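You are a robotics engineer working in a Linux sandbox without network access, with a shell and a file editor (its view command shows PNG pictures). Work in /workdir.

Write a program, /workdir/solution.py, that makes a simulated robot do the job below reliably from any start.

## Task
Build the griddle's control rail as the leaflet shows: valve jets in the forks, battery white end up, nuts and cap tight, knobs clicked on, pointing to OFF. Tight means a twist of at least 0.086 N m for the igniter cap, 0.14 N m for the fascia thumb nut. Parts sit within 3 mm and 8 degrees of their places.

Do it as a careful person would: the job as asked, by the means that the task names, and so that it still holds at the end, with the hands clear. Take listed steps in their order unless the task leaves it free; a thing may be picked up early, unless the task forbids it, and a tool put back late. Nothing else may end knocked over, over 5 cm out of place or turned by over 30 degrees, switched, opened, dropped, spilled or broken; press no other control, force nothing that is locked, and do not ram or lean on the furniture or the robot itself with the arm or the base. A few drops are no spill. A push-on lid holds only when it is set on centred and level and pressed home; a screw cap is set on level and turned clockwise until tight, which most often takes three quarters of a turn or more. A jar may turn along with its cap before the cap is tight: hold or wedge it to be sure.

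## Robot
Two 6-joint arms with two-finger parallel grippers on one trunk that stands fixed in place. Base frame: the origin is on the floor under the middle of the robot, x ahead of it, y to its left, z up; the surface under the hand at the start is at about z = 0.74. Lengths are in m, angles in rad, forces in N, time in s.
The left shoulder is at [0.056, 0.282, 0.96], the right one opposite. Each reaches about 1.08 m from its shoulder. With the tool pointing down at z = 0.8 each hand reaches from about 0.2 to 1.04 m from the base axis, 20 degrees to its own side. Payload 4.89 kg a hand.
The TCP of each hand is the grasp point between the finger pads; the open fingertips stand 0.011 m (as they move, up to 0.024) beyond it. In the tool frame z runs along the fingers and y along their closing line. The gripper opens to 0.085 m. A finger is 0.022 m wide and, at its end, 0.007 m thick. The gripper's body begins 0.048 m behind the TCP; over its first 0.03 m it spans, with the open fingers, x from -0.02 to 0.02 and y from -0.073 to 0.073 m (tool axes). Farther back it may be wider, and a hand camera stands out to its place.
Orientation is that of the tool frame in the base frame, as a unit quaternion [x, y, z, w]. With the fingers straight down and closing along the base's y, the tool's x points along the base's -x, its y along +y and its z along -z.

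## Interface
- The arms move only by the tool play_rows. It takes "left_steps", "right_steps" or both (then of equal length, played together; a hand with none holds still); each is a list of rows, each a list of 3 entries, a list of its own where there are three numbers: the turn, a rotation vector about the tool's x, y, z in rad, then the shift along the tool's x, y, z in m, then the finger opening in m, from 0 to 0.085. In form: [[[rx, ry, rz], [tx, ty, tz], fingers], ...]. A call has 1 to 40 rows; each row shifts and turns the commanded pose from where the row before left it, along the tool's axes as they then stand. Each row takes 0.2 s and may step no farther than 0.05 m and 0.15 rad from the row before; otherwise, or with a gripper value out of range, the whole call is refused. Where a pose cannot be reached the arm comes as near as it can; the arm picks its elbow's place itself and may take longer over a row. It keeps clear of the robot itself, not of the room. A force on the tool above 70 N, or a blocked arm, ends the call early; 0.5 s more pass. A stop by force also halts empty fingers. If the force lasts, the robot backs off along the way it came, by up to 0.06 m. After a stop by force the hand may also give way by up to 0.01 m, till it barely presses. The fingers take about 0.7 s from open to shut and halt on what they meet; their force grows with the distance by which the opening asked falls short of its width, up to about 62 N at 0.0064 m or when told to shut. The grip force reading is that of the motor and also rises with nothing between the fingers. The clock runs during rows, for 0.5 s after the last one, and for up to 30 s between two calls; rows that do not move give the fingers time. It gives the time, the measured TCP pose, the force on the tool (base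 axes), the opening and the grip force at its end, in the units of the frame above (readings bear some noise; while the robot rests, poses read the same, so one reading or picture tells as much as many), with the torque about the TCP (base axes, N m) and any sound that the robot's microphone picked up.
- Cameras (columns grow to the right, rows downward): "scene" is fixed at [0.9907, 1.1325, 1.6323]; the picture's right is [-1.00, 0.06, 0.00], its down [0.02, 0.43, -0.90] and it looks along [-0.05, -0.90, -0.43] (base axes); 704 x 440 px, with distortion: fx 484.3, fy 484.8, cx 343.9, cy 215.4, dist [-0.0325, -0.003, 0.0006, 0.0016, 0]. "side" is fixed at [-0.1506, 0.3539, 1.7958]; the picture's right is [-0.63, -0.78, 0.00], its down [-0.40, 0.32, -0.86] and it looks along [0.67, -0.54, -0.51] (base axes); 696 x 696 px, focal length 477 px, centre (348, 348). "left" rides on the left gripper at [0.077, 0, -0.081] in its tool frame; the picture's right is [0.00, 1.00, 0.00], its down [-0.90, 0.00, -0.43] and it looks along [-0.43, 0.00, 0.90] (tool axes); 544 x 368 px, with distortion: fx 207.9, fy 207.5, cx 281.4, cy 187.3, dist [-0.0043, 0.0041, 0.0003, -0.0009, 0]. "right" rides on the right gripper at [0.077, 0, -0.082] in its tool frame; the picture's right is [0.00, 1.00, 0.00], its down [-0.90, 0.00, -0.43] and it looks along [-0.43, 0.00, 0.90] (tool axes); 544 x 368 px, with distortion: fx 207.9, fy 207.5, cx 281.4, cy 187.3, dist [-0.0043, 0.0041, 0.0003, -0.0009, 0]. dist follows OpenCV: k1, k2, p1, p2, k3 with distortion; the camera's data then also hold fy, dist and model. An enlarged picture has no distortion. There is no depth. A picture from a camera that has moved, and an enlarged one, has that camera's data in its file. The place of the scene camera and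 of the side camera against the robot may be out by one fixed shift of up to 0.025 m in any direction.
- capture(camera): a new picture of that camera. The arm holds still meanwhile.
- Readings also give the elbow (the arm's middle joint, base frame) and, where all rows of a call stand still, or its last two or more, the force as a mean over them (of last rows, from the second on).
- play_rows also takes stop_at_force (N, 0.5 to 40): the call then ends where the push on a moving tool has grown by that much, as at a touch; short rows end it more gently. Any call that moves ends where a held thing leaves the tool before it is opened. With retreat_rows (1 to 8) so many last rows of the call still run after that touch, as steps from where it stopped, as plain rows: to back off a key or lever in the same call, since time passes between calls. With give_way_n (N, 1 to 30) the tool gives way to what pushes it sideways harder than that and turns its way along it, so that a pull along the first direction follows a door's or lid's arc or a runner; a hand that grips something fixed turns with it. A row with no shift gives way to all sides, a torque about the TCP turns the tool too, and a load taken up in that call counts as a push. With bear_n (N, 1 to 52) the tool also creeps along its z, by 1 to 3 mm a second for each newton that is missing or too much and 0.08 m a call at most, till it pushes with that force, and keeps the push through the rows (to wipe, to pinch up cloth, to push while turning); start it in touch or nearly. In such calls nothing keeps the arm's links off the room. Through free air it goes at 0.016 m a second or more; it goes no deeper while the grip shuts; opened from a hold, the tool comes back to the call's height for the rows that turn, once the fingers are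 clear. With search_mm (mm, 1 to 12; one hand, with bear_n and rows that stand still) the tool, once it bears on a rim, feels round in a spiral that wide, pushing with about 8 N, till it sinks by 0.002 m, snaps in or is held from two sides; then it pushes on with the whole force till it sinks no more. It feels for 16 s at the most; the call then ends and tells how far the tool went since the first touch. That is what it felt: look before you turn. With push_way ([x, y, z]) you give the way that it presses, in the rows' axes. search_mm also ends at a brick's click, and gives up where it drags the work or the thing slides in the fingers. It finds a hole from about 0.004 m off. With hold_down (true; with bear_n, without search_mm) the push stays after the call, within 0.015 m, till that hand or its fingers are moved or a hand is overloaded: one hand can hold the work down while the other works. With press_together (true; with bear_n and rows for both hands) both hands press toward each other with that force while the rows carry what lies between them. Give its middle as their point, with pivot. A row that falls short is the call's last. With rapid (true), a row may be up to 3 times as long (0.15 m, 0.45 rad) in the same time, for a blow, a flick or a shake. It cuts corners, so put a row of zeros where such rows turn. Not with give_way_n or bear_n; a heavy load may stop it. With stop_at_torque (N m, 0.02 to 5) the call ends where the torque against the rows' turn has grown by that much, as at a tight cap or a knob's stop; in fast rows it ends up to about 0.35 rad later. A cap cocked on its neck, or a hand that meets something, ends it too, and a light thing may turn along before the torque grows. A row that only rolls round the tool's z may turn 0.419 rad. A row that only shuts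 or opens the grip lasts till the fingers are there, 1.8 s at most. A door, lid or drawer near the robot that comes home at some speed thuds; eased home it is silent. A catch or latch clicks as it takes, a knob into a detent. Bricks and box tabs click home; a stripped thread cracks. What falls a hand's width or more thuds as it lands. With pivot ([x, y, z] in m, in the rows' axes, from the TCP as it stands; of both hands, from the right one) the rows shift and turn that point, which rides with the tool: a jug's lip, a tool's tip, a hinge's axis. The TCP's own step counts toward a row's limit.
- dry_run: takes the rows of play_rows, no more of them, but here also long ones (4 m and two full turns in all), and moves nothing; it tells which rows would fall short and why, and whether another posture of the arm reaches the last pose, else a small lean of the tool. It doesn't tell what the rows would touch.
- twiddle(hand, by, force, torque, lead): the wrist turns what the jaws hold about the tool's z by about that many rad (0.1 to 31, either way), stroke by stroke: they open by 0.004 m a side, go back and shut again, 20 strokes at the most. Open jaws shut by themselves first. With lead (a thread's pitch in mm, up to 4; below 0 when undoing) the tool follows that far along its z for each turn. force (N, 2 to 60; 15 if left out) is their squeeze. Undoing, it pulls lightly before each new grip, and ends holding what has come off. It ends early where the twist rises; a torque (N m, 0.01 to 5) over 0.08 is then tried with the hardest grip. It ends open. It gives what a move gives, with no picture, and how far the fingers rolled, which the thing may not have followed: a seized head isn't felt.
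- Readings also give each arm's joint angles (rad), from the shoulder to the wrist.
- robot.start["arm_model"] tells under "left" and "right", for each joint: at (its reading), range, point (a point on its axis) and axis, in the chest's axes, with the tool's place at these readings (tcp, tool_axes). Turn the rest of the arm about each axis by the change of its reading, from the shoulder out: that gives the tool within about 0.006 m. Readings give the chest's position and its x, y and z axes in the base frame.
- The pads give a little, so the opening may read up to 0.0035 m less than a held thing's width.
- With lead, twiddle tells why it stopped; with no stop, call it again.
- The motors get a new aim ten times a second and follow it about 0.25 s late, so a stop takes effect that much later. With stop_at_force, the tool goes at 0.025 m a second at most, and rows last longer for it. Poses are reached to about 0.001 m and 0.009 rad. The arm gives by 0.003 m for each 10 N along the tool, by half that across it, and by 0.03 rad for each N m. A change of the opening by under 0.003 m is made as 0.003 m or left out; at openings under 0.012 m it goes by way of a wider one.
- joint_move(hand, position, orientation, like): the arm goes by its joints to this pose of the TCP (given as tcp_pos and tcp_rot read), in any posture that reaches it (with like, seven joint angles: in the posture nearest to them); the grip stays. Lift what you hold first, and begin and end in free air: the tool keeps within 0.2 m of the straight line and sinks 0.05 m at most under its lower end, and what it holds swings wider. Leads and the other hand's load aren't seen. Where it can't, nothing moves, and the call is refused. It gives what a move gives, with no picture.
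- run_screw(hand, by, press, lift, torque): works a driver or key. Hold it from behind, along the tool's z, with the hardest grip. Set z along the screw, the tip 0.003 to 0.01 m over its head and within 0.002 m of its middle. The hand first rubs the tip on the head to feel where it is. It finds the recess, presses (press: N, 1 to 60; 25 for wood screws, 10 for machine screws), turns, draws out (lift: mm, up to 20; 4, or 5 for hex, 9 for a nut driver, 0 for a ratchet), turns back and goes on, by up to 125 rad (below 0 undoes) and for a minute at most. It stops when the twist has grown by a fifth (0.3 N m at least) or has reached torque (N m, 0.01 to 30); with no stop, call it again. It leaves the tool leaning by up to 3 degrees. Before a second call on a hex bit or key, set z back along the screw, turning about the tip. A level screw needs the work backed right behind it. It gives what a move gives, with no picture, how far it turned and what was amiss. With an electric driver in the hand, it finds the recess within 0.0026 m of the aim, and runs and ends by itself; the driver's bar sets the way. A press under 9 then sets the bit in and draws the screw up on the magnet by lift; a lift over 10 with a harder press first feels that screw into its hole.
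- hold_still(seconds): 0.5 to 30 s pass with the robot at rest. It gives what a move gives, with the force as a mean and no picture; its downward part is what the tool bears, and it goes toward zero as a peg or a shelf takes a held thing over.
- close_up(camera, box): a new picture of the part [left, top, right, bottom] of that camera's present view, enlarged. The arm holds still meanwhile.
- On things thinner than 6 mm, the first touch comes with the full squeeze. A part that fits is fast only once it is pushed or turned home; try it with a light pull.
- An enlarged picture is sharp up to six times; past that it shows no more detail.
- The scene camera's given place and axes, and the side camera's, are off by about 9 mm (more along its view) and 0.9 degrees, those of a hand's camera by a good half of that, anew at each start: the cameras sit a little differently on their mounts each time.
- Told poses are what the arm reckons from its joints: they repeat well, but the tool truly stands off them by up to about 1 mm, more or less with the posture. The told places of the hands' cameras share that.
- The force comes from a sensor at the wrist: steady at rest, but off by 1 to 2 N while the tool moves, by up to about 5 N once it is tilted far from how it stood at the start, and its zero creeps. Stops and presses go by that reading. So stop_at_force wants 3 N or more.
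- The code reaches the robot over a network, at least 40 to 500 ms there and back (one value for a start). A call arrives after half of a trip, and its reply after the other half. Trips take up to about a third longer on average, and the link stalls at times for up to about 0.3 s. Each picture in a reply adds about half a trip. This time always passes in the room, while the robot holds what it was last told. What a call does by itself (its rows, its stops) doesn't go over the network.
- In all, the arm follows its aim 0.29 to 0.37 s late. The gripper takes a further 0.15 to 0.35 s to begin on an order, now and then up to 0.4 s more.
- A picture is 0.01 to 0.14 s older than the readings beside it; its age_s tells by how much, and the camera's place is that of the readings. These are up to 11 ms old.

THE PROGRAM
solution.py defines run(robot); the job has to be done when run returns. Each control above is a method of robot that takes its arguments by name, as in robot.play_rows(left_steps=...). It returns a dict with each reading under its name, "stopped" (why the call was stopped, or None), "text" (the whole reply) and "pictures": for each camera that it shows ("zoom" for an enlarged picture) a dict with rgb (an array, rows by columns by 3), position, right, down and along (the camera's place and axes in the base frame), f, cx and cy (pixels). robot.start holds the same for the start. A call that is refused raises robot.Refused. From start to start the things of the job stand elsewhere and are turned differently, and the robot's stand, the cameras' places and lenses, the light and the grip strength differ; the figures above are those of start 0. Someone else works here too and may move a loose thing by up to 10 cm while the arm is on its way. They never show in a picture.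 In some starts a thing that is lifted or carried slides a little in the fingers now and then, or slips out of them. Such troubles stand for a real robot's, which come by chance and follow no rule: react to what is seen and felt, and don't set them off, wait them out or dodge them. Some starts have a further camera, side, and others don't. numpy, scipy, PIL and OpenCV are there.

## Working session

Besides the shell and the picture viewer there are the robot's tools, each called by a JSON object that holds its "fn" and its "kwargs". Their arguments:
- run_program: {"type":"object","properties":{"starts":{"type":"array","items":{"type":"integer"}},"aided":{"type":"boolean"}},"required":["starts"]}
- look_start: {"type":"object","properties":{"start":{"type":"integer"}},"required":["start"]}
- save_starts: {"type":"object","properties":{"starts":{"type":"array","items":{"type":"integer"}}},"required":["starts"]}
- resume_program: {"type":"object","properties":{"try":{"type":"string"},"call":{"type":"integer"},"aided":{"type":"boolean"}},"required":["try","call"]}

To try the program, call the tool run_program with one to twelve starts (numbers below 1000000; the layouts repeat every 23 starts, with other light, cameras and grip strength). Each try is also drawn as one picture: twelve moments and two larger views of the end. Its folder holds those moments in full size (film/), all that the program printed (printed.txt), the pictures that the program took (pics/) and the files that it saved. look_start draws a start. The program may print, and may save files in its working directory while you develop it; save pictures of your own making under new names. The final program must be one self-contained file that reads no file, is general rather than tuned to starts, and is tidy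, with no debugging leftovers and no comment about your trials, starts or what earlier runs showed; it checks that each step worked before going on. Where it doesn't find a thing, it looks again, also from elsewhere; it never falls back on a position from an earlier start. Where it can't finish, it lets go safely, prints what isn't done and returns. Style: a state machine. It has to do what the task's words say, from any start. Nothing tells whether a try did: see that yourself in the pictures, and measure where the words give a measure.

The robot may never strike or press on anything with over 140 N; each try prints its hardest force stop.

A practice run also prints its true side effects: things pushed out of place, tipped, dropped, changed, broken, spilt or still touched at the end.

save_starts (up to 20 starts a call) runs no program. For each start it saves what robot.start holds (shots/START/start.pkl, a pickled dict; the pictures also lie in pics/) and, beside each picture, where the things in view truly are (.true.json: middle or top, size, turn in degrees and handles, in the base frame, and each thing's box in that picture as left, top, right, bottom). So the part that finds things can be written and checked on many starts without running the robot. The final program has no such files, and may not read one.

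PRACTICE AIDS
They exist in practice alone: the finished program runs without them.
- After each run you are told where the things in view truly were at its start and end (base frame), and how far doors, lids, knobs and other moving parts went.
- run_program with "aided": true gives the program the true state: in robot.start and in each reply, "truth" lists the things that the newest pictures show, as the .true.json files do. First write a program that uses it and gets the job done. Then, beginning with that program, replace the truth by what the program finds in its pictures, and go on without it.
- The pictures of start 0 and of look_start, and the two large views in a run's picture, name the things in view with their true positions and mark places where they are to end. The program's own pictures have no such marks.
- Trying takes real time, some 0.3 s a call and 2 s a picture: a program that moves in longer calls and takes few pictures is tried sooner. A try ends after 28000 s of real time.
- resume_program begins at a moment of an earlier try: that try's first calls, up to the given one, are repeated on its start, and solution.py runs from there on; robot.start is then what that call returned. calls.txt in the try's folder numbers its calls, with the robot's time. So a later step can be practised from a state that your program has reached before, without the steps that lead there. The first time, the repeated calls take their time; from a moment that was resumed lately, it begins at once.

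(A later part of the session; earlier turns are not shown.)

View /tmp/m.png

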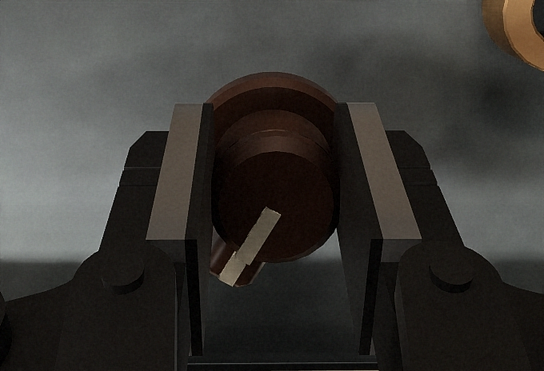

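```bash
cd /workdir/dev; wc -l src/*; cat src/00_head.py src/10_kin.py src/15_materials.py src/20_shapes.py
```

```text
    97 src/00_head.py
   104 src/10_kin.py
    37 src/15_materials.py
   183 src/20_shapes.py
   152 src/25_parts.py
   101 src/30_camera.py
   143 src/40_fit.py
   142 src/45_rail.py
    82 src/48_bench.py
   325 src/50_search.py
   168 src/55_grips.py
   154 src/60_arm.py
   170 src/65_crew.py
   200 src/70_plan.py
   143 src/75_handle.py
   140 src/77_haul.py
   200 src/80_assemble.py
   165 src/90_job.py
  2706 total
"""Builds the griddle's control rail in the order of its leaflet.

Lengths are in metres, except in the shape tables, which are in millimetres.
A pose is a 4 x 4 matrix in the robot's base frame.
"""
import functools
import itertools
from dataclasses import dataclass, field

import cv2
import numpy as np
from scipy import ndimage
from scipy.spatial import ConvexHull, cKDTree
from scipy.spatial.transform import Rotation

HANDS = ("left", "right")
MM = 0.001
X, Y, Z = np.eye(3)


class Setback(Exception):
    """A step did not work; the state machine looks again and retries it."""


# --------------------------------------------------------------------------
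# Rigid geometry
# --------------------------------------------------------------------------

def unit(vector):
    return vector / max(np.linalg.norm(vector), 1e-12)


def turn(axis, angle=1.0):
    return cv2.Rodrigues(np.asarray(axis, float) * angle)[0]


def pose(rotation=None, position=(0, 0, 0)):
    result = np.eye(4)
    if rotation is not None:
        result[:3, :3] = rotation
    result[:3, 3] = position
    return result


def inverse(frame):
    return pose(frame[:3, :3].T, -frame[:3, :3].T @ frame[:3, 3])


def carry(frame, points):
    return np.asarray(points) @ frame[:3, :3].T + frame[:3, 3]


def shifted(frame, offset):
    return pose(frame[:3, :3], frame[:3, 3] + offset)


def turn_between(start, end):
    """The rotation vector, in the axes of start, that leads to end."""
    return Rotation.from_matrix(start[:3, :3].T @ end[:3, :3]).as_rotvec()


def angle_between(a, b):
    return float(np.arccos(np.clip(unit(a) @ unit(b), -1, 1)))


def angle_about(axis, a, b):
    a, b = a - axis * (a @ axis), b - axis * (b @ axis)
    return float(np.arctan2(axis @ np.cross(a, b), a @ b))


def swing(a, b):
    """The least rotation that takes the direction a to b."""
    axis = np.cross(a, b)
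    if np.linalg.norm(axis) < 1e-9:
        axis = np.cross(a, X if abs(a[0]) < 0.9 else Y)
    return turn(unit(axis), angle_between(a, b))


def wrap(angle, period=2 * np.pi):
    return (angle + period / 2) % period - period / 2


def blend(start, end, share):
    return pose(start[:3, :3] @ turn(turn_between(start, end), share),
                start[:3, 3] + share * (end[:3, 3] - start[:3, 3]))


def flattened(frame, level):
    return pose(turn(Z, angle_about(Z, X, frame[:3, 0])), (frame[0, 3], frame[1, 3], level))


def gap(a, b):
    return float(np.linalg.norm(a[:3, 3] - b[:3, 3]))


TOOL_DOWN = turn(Y, np.pi)


# --------------------------------------------------------------------------
# Kinematics
# --------------------------------------------------------------------------

class Kinematics:
    """Closed-form joint angles of one arm, in the posture family it starts in."""

    JOINTS = [0, 1, 3, 4, 5, 6]
    MARGINS = np.array([0.1, 0.1, 0.17, 0.1, 0.1, 0.06])

    def __init__(self, start, hand):
        model = start["arm_model"][hand]
        chest = pose(np.array(start["chest axes"]).T, start["chest position"])
        self.points = carry(chest, model["point"])[self.JOINTS]
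        self.axes = np.array([unit(chest[:3, :3] @ model["axis"][j]) for j in self.JOINTS])
        self.zero = np.array(model["at"])[self.JOINTS]
        self.range = np.array(model["range"])[self.JOINTS]
        self.tool = chest[:3, :3] @ np.array(model["tool_axes"]).T
        self.base, self.normal, self.wrist_axis = self.points[0], self.axes[1], self.axes[4]
        self.ahead = unit(np.cross(self.normal, Z))
        tcp = carry(chest, model["tcp"])
        self.length = (tcp - self.points[4]) @ self.tool[:, 2]
        wrist = tcp - self.length * self.tool[:, 2]
        self.aside = (wrist - self.base) @ self.normal
        self.overhang = (wrist - self.points[3]) @ self.wrist_axis
        self.handedness = np.sign(np.cross(self.normal, self.tool[:, 2]) @ self.wrist_axis)
        self.upper = self._flat(self.points[2] - self.points[1])
        self.fore = self._flat(self.points[3] - self.points[2])

    def _flat(self, vector):
        return complex(vector @ self.ahead, vector[2])

    def _wrist(self, position, direction):
        """All joints but the last, and the tool's axes with the last one at its reference."""
        reach = position - self.length * direction - self.base
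        radius = np.hypot(reach[0], reach[1])
        if radius < 2 * abs(self.aside):
            return None
        pan = wrap(np.arctan2(reach[1], reach[0]) - np.arcsin(self.aside / radius)
                   - np.arctan2(self.ahead[1], self.ahead[0]))
        back = turn(Z, -pan)
        reach, direction = back @ reach, back @ direction
        axis = self.handedness * np.cross(self.normal, direction)
        if np.linalg.norm(axis) < 0.25:
            return None
        axis = unit(axis)
        span = self._flat(self.base + reach - self.overhang * axis - self.points[1])
        upper, fore = abs(self.upper), abs(self.fore)
        cosine = (abs(span) ** 2 - upper ** 2 - fore ** 2) / (2 * upper * fore)
        if abs(cosine) >= 1:
            return None
        bend = np.arccos(cosine)
        lift = np.angle(self.upper / span * (upper + fore * np.exp(-1j * bend)))
        elbow = bend - np.angle(self.upper / self.fore)
        pitch = angle_about(self.normal, self.wrist_axis, axis)
        pitched = turn(self.normal, pitch) @ self.tool
        yaw = angle_about(axis, pitched[:, 2], direction)
        changes = [pan * self.axes[0, 2], lift, elbow,
                   (pitch - lift - elbow) * (self.axes[3] @ self.normal), yaw, 0.0]
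        return self.zero + changes, back.T @ turn(axis, yaw) @ pitched

    def joints(self, tool):
        """The joint angles for a tool pose, or None where it is out of reach."""
        found = self._wrist(tool[:3, 3], tool[:3, 2])
        if found is None:
            return None
        angles, axes = found
        sense = np.sign(self.axes[5] @ self.tool[:, 2])
        angles[5] = wrap(angles[5] + sense * angle_about(tool[:3, 2], axes[:, 0], tool[:3, 0]))
        inside = (angles > self.range[:, 0] + self.MARGINS) & (angles < self.range[:, 1] - self.MARGINS)
        return angles if inside.all() else None

    def reaches(self, *tools):
        return all(self.joints(tool) is not None for tool in tools)

    def knuckles(self, tool):
        """The middles of the three wrist joints at a pose within reach."""
        normal = turn(self.axes[0], self._wrist(tool[:3, 3], tool[:3, 2])[0][0] - self.zero[0]) @ self.normal
        last = tool[:3, 3] - self.length * tool[:3, 2]
        middle = last - self.overhang * unit(self.handedness * np.cross(normal, tool[:3, 2]))
        return np.array([last, middle, middle - self.aside * normal])

    def roll(self, tool):
        """The last joint's angle for a pose, which may lie a little out of reach."""
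        _, axes = self.drawn_in(tool[:3, 3], tool[:3, 2])
        sense = np.sign(self.axes[5] @ self.tool[:, 2])
        return wrap(self.zero[5] + sense * angle_about(tool[:3, 2], axes[:, 0], tool[:3, 0]))

    def drawn_in(self, position, direction):
        """The nearest place toward the shoulder that the arm reaches, with the tool's reference axes."""
        inward = unit((self.base - position) * [1, 1, 0])
        for distance in np.arange(0, 0.4, 0.003):
            found = self._wrist(position + distance * inward, direction)
            if found is not None and found[0][2] > self.range[2, 0] + self.MARGINS[2]:
                return position + distance * inward, found[1]
        raise Setback("a pose on the way is out of reach")

    def rolled(self, position, direction, roll):
        """The reachable pose at or near a place, with the last joint at the given angle."""
        position, axes = self.drawn_in(position, direction)
        sense = np.sign(self.axes[5] @ self.tool[:, 2])
        return pose(turn(direction, sense * (roll - self.zero[5])) @ axes, position)


# --------------------------------------------------------------------------
# Materials. A colour is (log red/green, log blue/green, log lightness) beside the grey of the board;
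# each material has one or more shades, given as a colour and its spread.
# --------------------------------------------------------------------------

SHADES = {
    "mat": [((0, 0, -0.03), (0.025, 0.025, 0.17)), ((0.01, 0, -0.45), (0.03, 0.03, 0.22))],
    "wood": [((0.22, -0.27, -0.1), (0.045, 0.05, 0.2)), ((0.24, -0.27, -0.5), (0.045, 0.05, 0.22))],
    "brass": [((0.28, -0.6, -0.72), (0.06, 0.1, 0.27)), ((0.16, -0.5, -0.1), (0.07, 0.14, 0.27)),
              ((0.03, -0.12, 0.4), (0.035, 0.12, 0.12))],
    "black": [((0.03, -0.02, -1.35), (0.045, 0.04, 0.35))],
    "red": [((1.15, -0.07, -0.5), (0.2, 0.06, 0.3))],
    "brown": [((0.34, -0.16, -0.8), (0.05, 0.035, 0.22)), ((0.22, -0.09, -0.95), (0.05, 0.03, 0.35))],
    "green": [((-0.4, -0.35, -0.82), (0.16, 0.07, 0.22))],
    "white": [((0.05, -0.05, 0.28), (0.045, 0.045, 0.18))],
    "steel": [((0.02, 0, -0.12), (0.03, 0.03, 0.25)), ((0, 0.01, -0.6), (0.03, 0.03, 0.3))],
    "sage": [((-0.03, -0.18, 0.15), (0.04, 0.045, 0.2))],
    "beech": [((0.2, -0.28, 0.05), (0.06, 0.07, 0.25))],
    "other": [((0.2, -0.2, -0.4), (0.5, 0.4, 0.7))],
}
MATERIALS = list(SHADES)
BLACK_LEVEL, BOARD_GREY = 24, 150


def colours_of(rgb):
    tones = np.log(rgb.astype(np.float32) + BLACK_LEVEL)
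    return np.stack([tones[..., 0] - tones[..., 1], tones[..., 2] - tones[..., 1],
                     tones.mean(axis=-1) - np.log(BOARD_GREY + BLACK_LEVEL)], axis=-1).astype(np.float32)


def likeness(colours):
    """The log likelihood of each material, along a new first axis."""
    def density(middle, spread):
        distance = np.sum(((colours - np.float32(middle)) / np.float32(spread)) ** 2, axis=-1)
        return (1 + distance / 5) ** -4 / np.float32(np.prod(spread))
    return np.log([sum(density(*shade) for shade in shades) / len(shades) + 0.05 for shades in SHADES.values()])

# --------------------------------------------------------------------------
# Shapes: unions of convex solids, with points along their edges and on their faces
# --------------------------------------------------------------------------

def sphere_points(count):
    index = np.arange(count) + 0.5
    height, angle = 1 - 2 * index / count, np.pi * (1 + 5 ** 0.5) * index
    radius = np.sqrt(1 - height ** 2)
    return np.column_stack([radius * np.cos(angle), radius * np.sin(angle), height])


def ball(centre, radius):
    return centre + radius * sphere_points(60)


def circle_points(count):
    angle = 2 * np.pi * (np.arange(count) + 0.5) / count
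    return np.column_stack([np.cos(angle), np.sin(angle), np.zeros(count)])


def along_line(a, b, spacing):
    count = max(1, int(round(np.linalg.norm(b - a) / spacing)))
    return a + np.outer((np.arange(count) + 0.5) / count, b - a)


@dataclass
class Solid:
    corners: np.ndarray
    material: str
    outlined: bool = True
    bevelled: bool = False  # a box whose bevels are too narrow to count as faces


@dataclass
class Mark:
    """Lines on a surface: the rim of a bore or the border of a colour."""
    points: np.ndarray
    tangents: np.ndarray
    normals: np.ndarray


def lathe(material, *profile, at=(0, 0, 0), axis=Z, sides=24, outlined=True):
    """A round solid from (height, radius) pairs."""
    corners = np.vstack([radius * circle_points(sides) + height * Z for height, radius in profile])
    return Solid((corners @ swing(Z, axis).T + at) * MM, material, outlined)


def block(material, x, y, z, bevel=0.0, outlined=True):
    """A box from its three (low, high) spans."""
    middle, half = np.mean([x, y, z], axis=1), np.ptp([x, y, z], axis=1) / 2
    signs = np.array(list(itertools.product((-1, 1), repeat=3)))
    halves = [half - bevel * (1 - axis) for axis in np.eye(3)] if bevel else [half]
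    return Solid(np.vstack([middle + signs * h for h in halves]) * MM, material, outlined, bevel > 0)


def rim(radius, at, facing=Z):
    """A circle on a level face, or, where facing is None, a band round an upright wall."""
    outward = circle_points(max(16, int(3 * radius)))
    normals = outward if facing is None else np.tile(facing, (len(outward), 1))
    return Mark((radius * outward + at) * MM, np.cross(Z, outward), normals)


def stroke(a, b, facing=Z, spacing=1.5):
    a, b = np.array(a, float), np.array(b, float)
    points = along_line(a, b, spacing)
    return Mark(points * MM, np.tile(unit(b - a), (len(points), 1)), np.tile(facing, (len(points), 1)))


class Shape:
    SHRINK = 0.15 * MM

    def __init__(self, *pieces, spacing=1.5, most_per_edge=1000, hollow=None):
        self.pieces = pieces
        self.solids = [p for p in pieces if isinstance(p, Solid)]
        planes, edges, faces = [], [], []
        for solid in self.solids:
            hull = ConvexHull(solid.corners)
            planes.append(np.unique(hull.equations.round(7), axis=0))
            faces += self._face_samples(solid, hull, spacing * MM)
            if solid.outlined:
                edges += self._edge_samples(hull, spacing * MM, most_per_edge)
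        edges += [np.hstack([m.points, m.tangents, m.normals, m.normals, np.ones((len(m.points), 1))])
                  for m in pieces if isinstance(m, Mark)]
        self.planes = np.vstack(planes)
        self.firsts = np.cumsum([0] + [len(p) for p in planes[:-1]])
        self.corners = np.vstack([s.corners for s in self.solids])
        edges = np.vstack(edges + [np.empty((0, 13))])
        edges = edges[~(self.contains(edges[:, :3]) | (hollow.contains(edges[:, :3]) if hollow else False))]
        self.edge_points, self.tangents, self.sides_a, self.sides_b = np.split(edges[:, :12], 4, axis=1)
        self.creased = edges[:, 12] > 0
        faces = np.vstack(faces)
        faces = faces[~self.contains(faces[:, :3] + 0.3 * MM * faces[:, 3:6])]
        self.face_points, self.face_normals, self.face_materials = faces[:, :3], faces[:, 3:6], faces[:, 6].astype(int)
        self.centre = self.face_points.mean(axis=0)
        self.radius = np.linalg.norm(self.corners - self.centre, axis=1).max()
        self._aspects = {}

    @staticmethod
    def _edge_samples(hull, spacing, most):
        samples = []
        for face, neighbours in enumerate(hull.neighbors):
            for corner, other in enumerate(neighbours):
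                side_a, side_b = hull.equations[face, :3], hull.equations[other, :3]
                if other > face and side_a @ side_b < 0.99999:
                    a, b = hull.points[np.delete(hull.simplices[face], corner)]
                    points = along_line(a, b, max(spacing, np.linalg.norm(b - a) / most))
                    rest = np.concatenate([unit(b - a), side_a, side_b, [side_a @ side_b < 0.85]])
                    if np.linalg.norm(b - a) > 0.45 * spacing:
                        samples.append(np.hstack([points, np.tile(rest, (len(points), 1))]))
        return samples

    @staticmethod
    def _face_samples(solid, hull, spacing):
        triangles = hull.points[hull.simplices]
        areas = np.linalg.norm(np.cross(triangles[:, 1] - triangles[:, 0], triangles[:, 2] - triangles[:, 0]), axis=1)
        if solid.bevelled:
            areas *= np.abs(hull.equations[:, :3]).max(axis=1) > 0.99
        count = int(areas.sum() / 2 / spacing ** 2) + 1
        index = np.arange(count)
        chosen = np.searchsorted(np.cumsum(areas) / areas.sum(), (index + 0.5) / count)
        root, share = np.sqrt(index * 0.7548777 % 1), index * 0.5698403 % 1
        weights = np.column_stack([1 - root, root * (1 - share), root * share])
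        points = np.einsum("nk,nkd->nd", weights, triangles[chosen])
        return [np.column_stack([points, hull.equations[chosen, :3], np.full(count, MATERIALS.index(solid.material))])]

    def depths(self, points):
        """How far each point lies outside the nearest solid, by its planes; below zero inside."""
        heights = points @ self.planes[:, :3].T + self.planes[:, 3]
        return np.maximum.reduceat(heights, self.firsts, axis=1).min(axis=1) if len(points) else np.empty(0)

    def contains(self, points):
        return self.depths(points) < -self.SHRINK

    def hides(self, points, eye):
        """Whether the line from each point to the eye passes through the shape."""
        hidden = np.zeros(len(points), bool)
        rays = eye - points
        nearest = np.clip(np.sum((self.centre - points) * rays, axis=1) / np.sum(rays ** 2, axis=1), 0, 1)
        near = np.linalg.norm(points + nearest[:, None] * rays - self.centre, axis=1) < self.radius
        if near.any():
            start = (points[near] @ self.planes[:, :3].T + self.planes[:, 3] + self.SHRINK).astype(np.float32)
            rate = (rays[near] @ self.planes[:, :3].T).astype(np.float32)
            rate[np.abs(rate) < 1e-9] = 1e-9
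            crossing = -start / rate
            enter = np.maximum.reduceat(np.where(rate < 0, crossing, 0), self.firsts, axis=1)
            leave = np.minimum.reduceat(np.where(rate > 0, crossing, 1), self.firsts, axis=1)
            hidden[near] = (np.maximum(enter, 0) < np.minimum(leave, 1)).any(axis=1)
        return hidden

    def seen_edges(self, eye):
        """The edge samples that an eye, given in the shape's frame, sees, and which of them are outline."""
        rays = eye - self.edge_points
        front_a, front_b = np.sum(rays * self.sides_a, axis=1) > 0, np.sum(rays * self.sides_b, axis=1) > 0
        outline = front_a != front_b
        index = np.flatnonzero(outline | (self.creased & front_a))
        index = index[~self.hides(self.edge_points[index], eye)]
        return index, outline[index]

    def seen_faces(self, eye, most=400):
        """Face samples that an eye sees, as dense as they would lie in its picture."""
        rays = eye - self.face_points
        facing = np.sum(rays * self.face_normals, axis=1) / np.linalg.norm(rays, axis=1)
        index = np.flatnonzero(facing > 0.15 + 0.85 * (np.arange(len(rays)) * 0.618034 % 1))
        index = index[::len(index) // most + 1]
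        return index[~self.hides(self.face_points[index], eye)]

    def aspect(self, eye):
        """A thinned-out set of the edge and face samples seen from about that direction."""
        key = tuple(np.round(unit(eye - self.centre) * 7).astype(int))
        if key not in self._aspects:
            eye = self.centre + 0.19 * unit(np.array(key, float))
            edges, outline = self.seen_edges(eye)
            edges = np.concatenate([edges, edges[outline]])
            self._aspects[key] = edges[::len(edges) // 110 + 1], self.seen_faces(eye, 90)
        return self._aspects[key]

    def surround(self, frame, margin):
        """Points that enclose the shape at a pose, with a margin."""
        return np.vstack([carry(frame, self.corners) + margin * way for way in (X, Y, Z, -X, -Y, -Z)])

    def lowest(self, frame):
        return float(carry(frame, self.corners)[:, 2].min())
```

```bash
cd /workdir/dev; cat src/25_parts.py src/30_camera.py
```

```text
# --------------------------------------------------------------------------
# The parts. Each frame has its origin under the part's middle; on the finished rail all frames are
# parallel, with x toward the forks and y toward the gas inlet.
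# --------------------------------------------------------------------------

SOCKETS = (145, 80, -80, -145)
POSTS = (195, -195)
BOARD_HEIGHT = 12 * MM
WIDE_OPEN = 85 * MM
BOARD_SPAN, NAME_PLATE = ((-150, 180), (-420, 420)), ((-149, -130), (316, 420))
FASCIA_END, FASCIA_TOP, FASCIA_UNDERSIDE, DIAL_PITCH = 215 * MM, 10.8 * MM, 9.3 * MM, 65 * MM


def rail_pieces():
    pieces = [block("black", (-16, 16), (-210, 210), (15, 39), 1.0),
              block("steel", (-16, 16), (-16, 16), (39, 51)),
              lathe("brass", (210, 11), (220, 11), at=(0, 0, 27), axis=Y, sides=6, outlined=False),
              lathe("brass", (220, 7), (236, 7), at=(0, 0, 27), axis=Y, sides=12, outlined=False)]
    for side in (-1, 1):
        pieces += [stroke((13.8 * side, -13, 51), (13.8 * side, 13, 51)),
                   stroke((-13, 13.8 * side, 51), (13, 13.8 * side, 51)),
                   block("steel", (-50, 50), (170 * side - 14.7, 170 * side + 14.7), (0, 3))]
    for y in SOCKETS:
        pieces += [lathe("brass", (39, 11.9), (51, 11.9), at=(0, y, 0)), rim(6.6, (0, y, 50)), rim(7.7, (0, y, 51)),
                   block("steel", (24.3, 31.7), (y + 5.7, y + 8.7), (39, 61.3)),
                   block("steel", (24.3, 31.7), (y - 8.7, y - 5.7), (39, 61.3)),
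                   block("steel", (16, 32), (y - 9, y + 9), (36, 39), outlined=False)]
    for y in POSTS:
        pieces += [lathe("steel", (39, 8), (75, 8), at=(0, y, 0)),
                   lathe("steel", (75, 2.8), (91.2, 2.8), (92, 2.0), at=(0, y, 0), sides=12)]
    return pieces


def fascia_pieces():
    pieces = [block("sage", (-29, 29), (-215, 215), (0, 10.8)), rim(11.4, (0, 0, 10.8))]
    for y in SOCKETS:
        pieces += [rim(5.5, (0, y, 10.8)), rim(28, (0, y, 10.8))]
    return pieces + [rim(3.5, (0, y, 10.8)) for y in POSTS]


RAIL = Shape(*rail_pieces(), spacing=2)
FASCIA = Shape(*fascia_pieces(), spacing=3, most_per_edge=28,
               hollow=Shape(block("other", (-27, 27), (-216, 216), (-1, 9)), spacing=20))
MAT = Shape(block("mat", *(np.array(BOARD_SPAN) + (2, -2)), (-0.4, 0)), spacing=12)
VALVE = Shape(lathe("brass", (0, 5.5), (0.8, 6.3), (11, 6.3)),
              block("brass", (-10.9, 10.9), (-10.9, 10.9), (11, 33), 1.8),
              lathe("brass", (33, 4), (60.3, 4), (61.3, 3), sides=16),
              lathe("brass", (11, 4.4), (32, 4.4), at=(0, 0, 17), axis=X, sides=16),
              lathe("brass", (32.6, 4.8), (40.8, 4.8), at=(0, 0, 17), axis=X, sides=16))
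BARREL = Shape(block("black", (-13, 13), (-13, 13), (0, 12)),
               lathe("black", (12, 13.5), (33.2, 13.5), (34, 12.7)),
               lathe("black", (34, 10.5), (52.2, 10.5), (52.9, 9.8)), rim(8.4, (0, 0, 52.9)))
BATTERY = Shape(lathe("green", (0, 6.95), (35, 6.95)), lathe("white", (35, 6.95), (47.9, 6.95), (48.4, 6.45)),
                lathe("steel", (48.4, 2.5), (50, 2.5), sides=12))
CAP = Shape(lathe("black", (0, 14.6), (21.8, 14.6), (22.7, 13.8)),
            lathe("red", (22.7, 11.1), (24.5, 11.1), (27.5, 8.1)), rim(11.3, (0, 0, 0), -Z))
NUT = Shape(lathe("steel", (0, 6.6), (3.8, 6.6)), lathe("steel", (3.8, 10.85), (13.5, 10.85)),
            rim(3.4, (0, 0, 13.5)), rim(3.4, (0, 0, 0), -Z))
KNOB = Shape(lathe("brown", (0, 17.9), (4.8, 17.9), (6.5, 16.1)),
             lathe("brown", (6.5, 12.1), (23.2, 12.1), (25.2, 10.1)),
             block("brown", (9, 19.2), (-4.4, 4.4), (6, 23.3), 1.3),
             block("white", (0, 11.5), (-1.6, 1.6), (25.2, 25.7)),
             block("white", (12, 18), (-1.6, 1.6), (23.3, 23.8)), rim(4.6, (0, 0, 0), -Z))
STANDS = Shape(*[lathe("beech", (0, 14.4), (12, 14.4), at=(x, y, 0), sides=16)
                 for x, y in itertools.product((-70, 30), (280, 355))],
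               lathe("beech", (0, 14.9), (14, 14.9), at=(-105, 70, 0), sides=16), spacing=3)


@dataclass(frozen=True, eq=False)
class Kind:
    name: str
    shape: Shape
    places: tuple      # the (y, z) of each one on the finished rail
    period: float      # the turn about its axis that leaves it the same, or zero if any turn does
    telltales: tuple   # the materials that give it away in a picture
    fingertips: tuple  # how far down it the fingers may reach to put it in its place
    azimuths: tuple    # and from which sides
    entry: float       # how far above its place it first meets its counterpart
    drop: float = 0.0  # how far above its place it is let go
    leans: tuple = (0,)  # how far the tool may lean against its axis
    standing: tuple = (0,)  # the tilts at which it may be let go to end up standing
    lying: float = np.pi / 2  # its tilt when it lies on its side


KINDS = {kind.name: kind for kind in (
    Kind("barrel", BARREL, ((0, 39),), np.pi / 2, ("black",), (16,), (0, np.pi / 6, np.pi / 3), 12 * MM),
    Kind("valve", VALVE, tuple((y, 40) for y in SOCKETS), 2 * np.pi, ("brass",), (14,), (0, np.pi), 11 * MM),
    Kind("fascia", FASCIA, ((0, 66),), 2 * np.pi, (), (1.6,), (np.pi / 2, -np.pi / 2), 35 * MM,
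         leans=(0, 0.2, -0.2)),
    Kind("nut", NUT, tuple((y, 77) for y in POSTS), 0.0, ("steel", "white"), (3.5,), (0,), 15 * MM),
    Kind("battery", BATTERY, ((0, 52),), 0.0, ("green", "white"), (36,), (0,), 40 * MM, 7 * MM),
    Kind("cap", CAP, ((0, 82),), 0.0, ("black", "red"), (6, 13.7), (0,), 14 * MM),
    Kind("knob", KNOB, tuple((y, 81) for y in SOCKETS), 2 * np.pi, ("brown",), (9, 13.7),
         tuple(side + turned for turned in (np.pi / 16, -np.pi / 16) for side in (0, np.pi)), 21 * MM,
         standing=(0, 0.3, 0.55), lying=np.radians(111)))}


@dataclass(eq=False)
class Part:
    kind: Kind
    frame: np.ndarray
    score: float = 0.0

    @property
    def body(self):
        return self.kind.shape, self.frame

    @property
    def centre(self):
        return carry(self.frame, self.kind.shape.centre)

    @property
    def tilt(self):
        return angle_between(self.frame[:3, 2], Z)

    def distances(self, points):
        return self.kind.shape.depths(carry(inverse(self.frame), points))


def fingertip(opening):
    """How far the fingertips stand beyond the TCP."""
    return np.sqrt(0.0575 ** 2 - (opening / 2 - 0.0055) ** 2) - 0.0332


def link(width, *corners):
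    """A flat link of the gripper from its (y, z) outline."""
    return Solid(np.array([(x, y, z) for x in (-width, width) for y, z in corners]) * MM, "black", False)


@functools.cache
def _gripper(opening, fingers_only):
    pad, tip = opening / 2, fingertip(opening * MM) / MM
    knee = 55.2 + 6.9 * opening / 85, -63.5 - 23.8 * opening / 85
    pieces = [block("black", (-31, 31), (-38, 38), (-95, -65), 8, False),
              lathe("black", (-240, 40), (-95, 40), sides=12, outlined=False),
              Solid(np.array([(x, y, z) for x, z in ((56, -87), (97, -68), (108, -92), (66, -112), (35, -125))
                              for y in (-45, 45)]) * MM, "other", False)]
    for side in (-1, 1):
        outlines = [(11, (pad, tip), (pad + 7.3, tip), (pad + 8.5, tip - 38), (pad, tip - 38)),
                    (13.5, (pad + 5, tip - 20), (pad + 12, tip - 22), (pad + 31, tip - 48), (pad + 28, tip - 57),
                     (pad + 2, tip - 48)),
                    (19.5, (pad + 2, tip - 42), (pad + 12, tip - 40), (20, -80), (8, -76)),
                    (9, (pad + 21, tip - 52), (pad + 30, tip - 46), (knee[0] + 7, knee[1]), (knee[0], knee[1] - 7),
                     (30, -90))]
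        pieces += [link(width, *[(side * y, z) for y, z in corners]) for width, *corners in outlines]
    return Shape(*pieces[3 * fingers_only:], spacing=5)


def gripper_shape(opening, fingers_only=False):
    return _gripper(round(opening / MM), fingers_only)


# --------------------------------------------------------------------------
# Cameras
# --------------------------------------------------------------------------

def told_pose(picture):
    axes = np.array([picture["right"], picture["down"], picture["along"]], float).T
    return pose(Rotation.from_matrix(axes).as_matrix(), picture["position"])


class Camera:
    """A hand's camera, with the measured correction of its mount and the gains that undo its colour cast."""

    def __init__(self, picture, tool):
        self.mount = inverse(tool) @ told_pose(picture)
        self.correction, self.gains = np.eye(4), np.ones(3)
        self.focal, self.middle = picture["f"], np.array([picture["cx"], picture["cy"]])
        self.size = np.array(picture["rgb"].shape[1::-1])

    def box_round(self, tool, points):
        """The part of the camera's view that holds the points."""
        local = carry(inverse(tool @ self.mount @ self.correction), points)
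        pixels = np.clip(self.middle + self.focal * local[:, :2] / np.maximum(local[:, 2:], 0.02), 0, self.size)
        half = max(np.max(np.ptp(pixels, axis=0) / self.size), 1 / 6) * self.size / 2
        middle = np.clip((pixels.min(axis=0) + pixels.max(axis=0)) / 2, half, self.size - half)
        return np.round(np.concatenate([middle - half, middle + half])).astype(int).tolist()

    def tool_for(self, centre, distance, heading, slant, lean=0.0):
        """The tool pose from which the camera sees a point at that distance, heading and angle off the vertical."""
        rotation = turn(Z, heading) @ TOOL_DOWN @ turn(Y, -lean)
        sight = turn(Z, heading) @ [np.sin(slant), 0, -np.cos(slant)]
        return pose(rotation, centre - distance * sight - rotation @ self.mount[:3, 3])


class View:
    """One undistorted picture with the place it was taken from."""

    def __init__(self, picture, camera, opening):
        self.rgb = np.ascontiguousarray(picture["rgb"])
        self.camera, self.opening = camera, opening
        self.told = told_pose(picture)
        self.tool = self.told @ inverse(camera.mount)
        self.focal = float(picture["f"])
        self.middle = np.array([picture["cx"], picture["cy"]]) - 0.5
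        self.size = np.array(self.rgb.shape[1::-1])
        self.tones = cv2.GaussianBlur(np.log(self.rgb.astype(np.float32) + BLACK_LEVEL), (0, 0), 0.7)
        self.blockers = [(gripper_shape(opening, fingers_only=True), self.tool)]

    @property
    def frame(self):
        return self.told @ self.camera.correction

    @property
    def eye(self):
        return self.frame[:3, 3]

    def project(self, points):
        """Pixels and depths of points in the base frame."""
        local = carry(inverse(self.frame), points)
        depth = np.maximum(local[..., 2], 1e-3)
        return self.middle + self.focal * local[..., :2] / depth[..., None], depth

    def on_level(self, pixels, level):
        """Where the pixels' lines of sight meet a level plane."""
        pixels = np.asarray(pixels, float)
        rays = np.concatenate([(pixels - self.middle) / self.focal, np.ones(pixels.shape[:-1] + (1,))], axis=-1)
        rays = rays @ self.frame[:3, :3].T
        return self.eye + rays * (level - self.eye[2]) / np.minimum(rays[..., 2:], -1e-3)

    def shows(self, points, border=3, others=()):
        """Whether points lie in the picture and behind neither the gripper nor other things."""
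        pixels, _ = self.project(points)
        shown = np.all((pixels > border) & (pixels < self.size - 1 - border), axis=1)
        for shape, frame in [*self.blockers, *others]:
            back = inverse(frame)
            shown[shown] = ~shape.hides(carry(back, points[shown]), carry(back, self.eye))
        return shown

    def balanced(self):
        """The picture without colour cast, at an even exposure."""
        rgb = (self.rgb * self.camera.gains).astype(np.float32)
        return rgb * (BOARD_GREY / max(np.percentile(rgb[::3, ::3, 1], 65), 1.0))

    def outlines(self, things, zoom=1.0):
        """A mask of the pixels that shapes at their poses cover."""
        mask = np.zeros(np.round(self.size[::-1] * zoom).astype(int), np.uint8)
        for shape, frame in things:
            for solid in shape.solids:
                pixels, depth = self.project(carry(frame, solid.corners))
                if depth.min() > 0.01:
                    corners = np.clip((pixels + 0.5) * zoom - 0.5, -4000, 4000)
                    cv2.fillConvexPoly(mask, cv2.convexHull(np.round(corners * 4).astype(np.int32)), 1, shift=2)
        return mask

    @staticmethod
    def sample(image, pixels):
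        pixels = np.asarray(pixels, np.float32)
        grid = pixels if pixels.ndim == 3 else pixels[None]
        values = cv2.remap(image, grid[..., 0], grid[..., 1], cv2.INTER_LINEAR, borderMode=cv2.BORDER_REPLICATE)
        return values if pixels.ndim == 3 else values[0]
```

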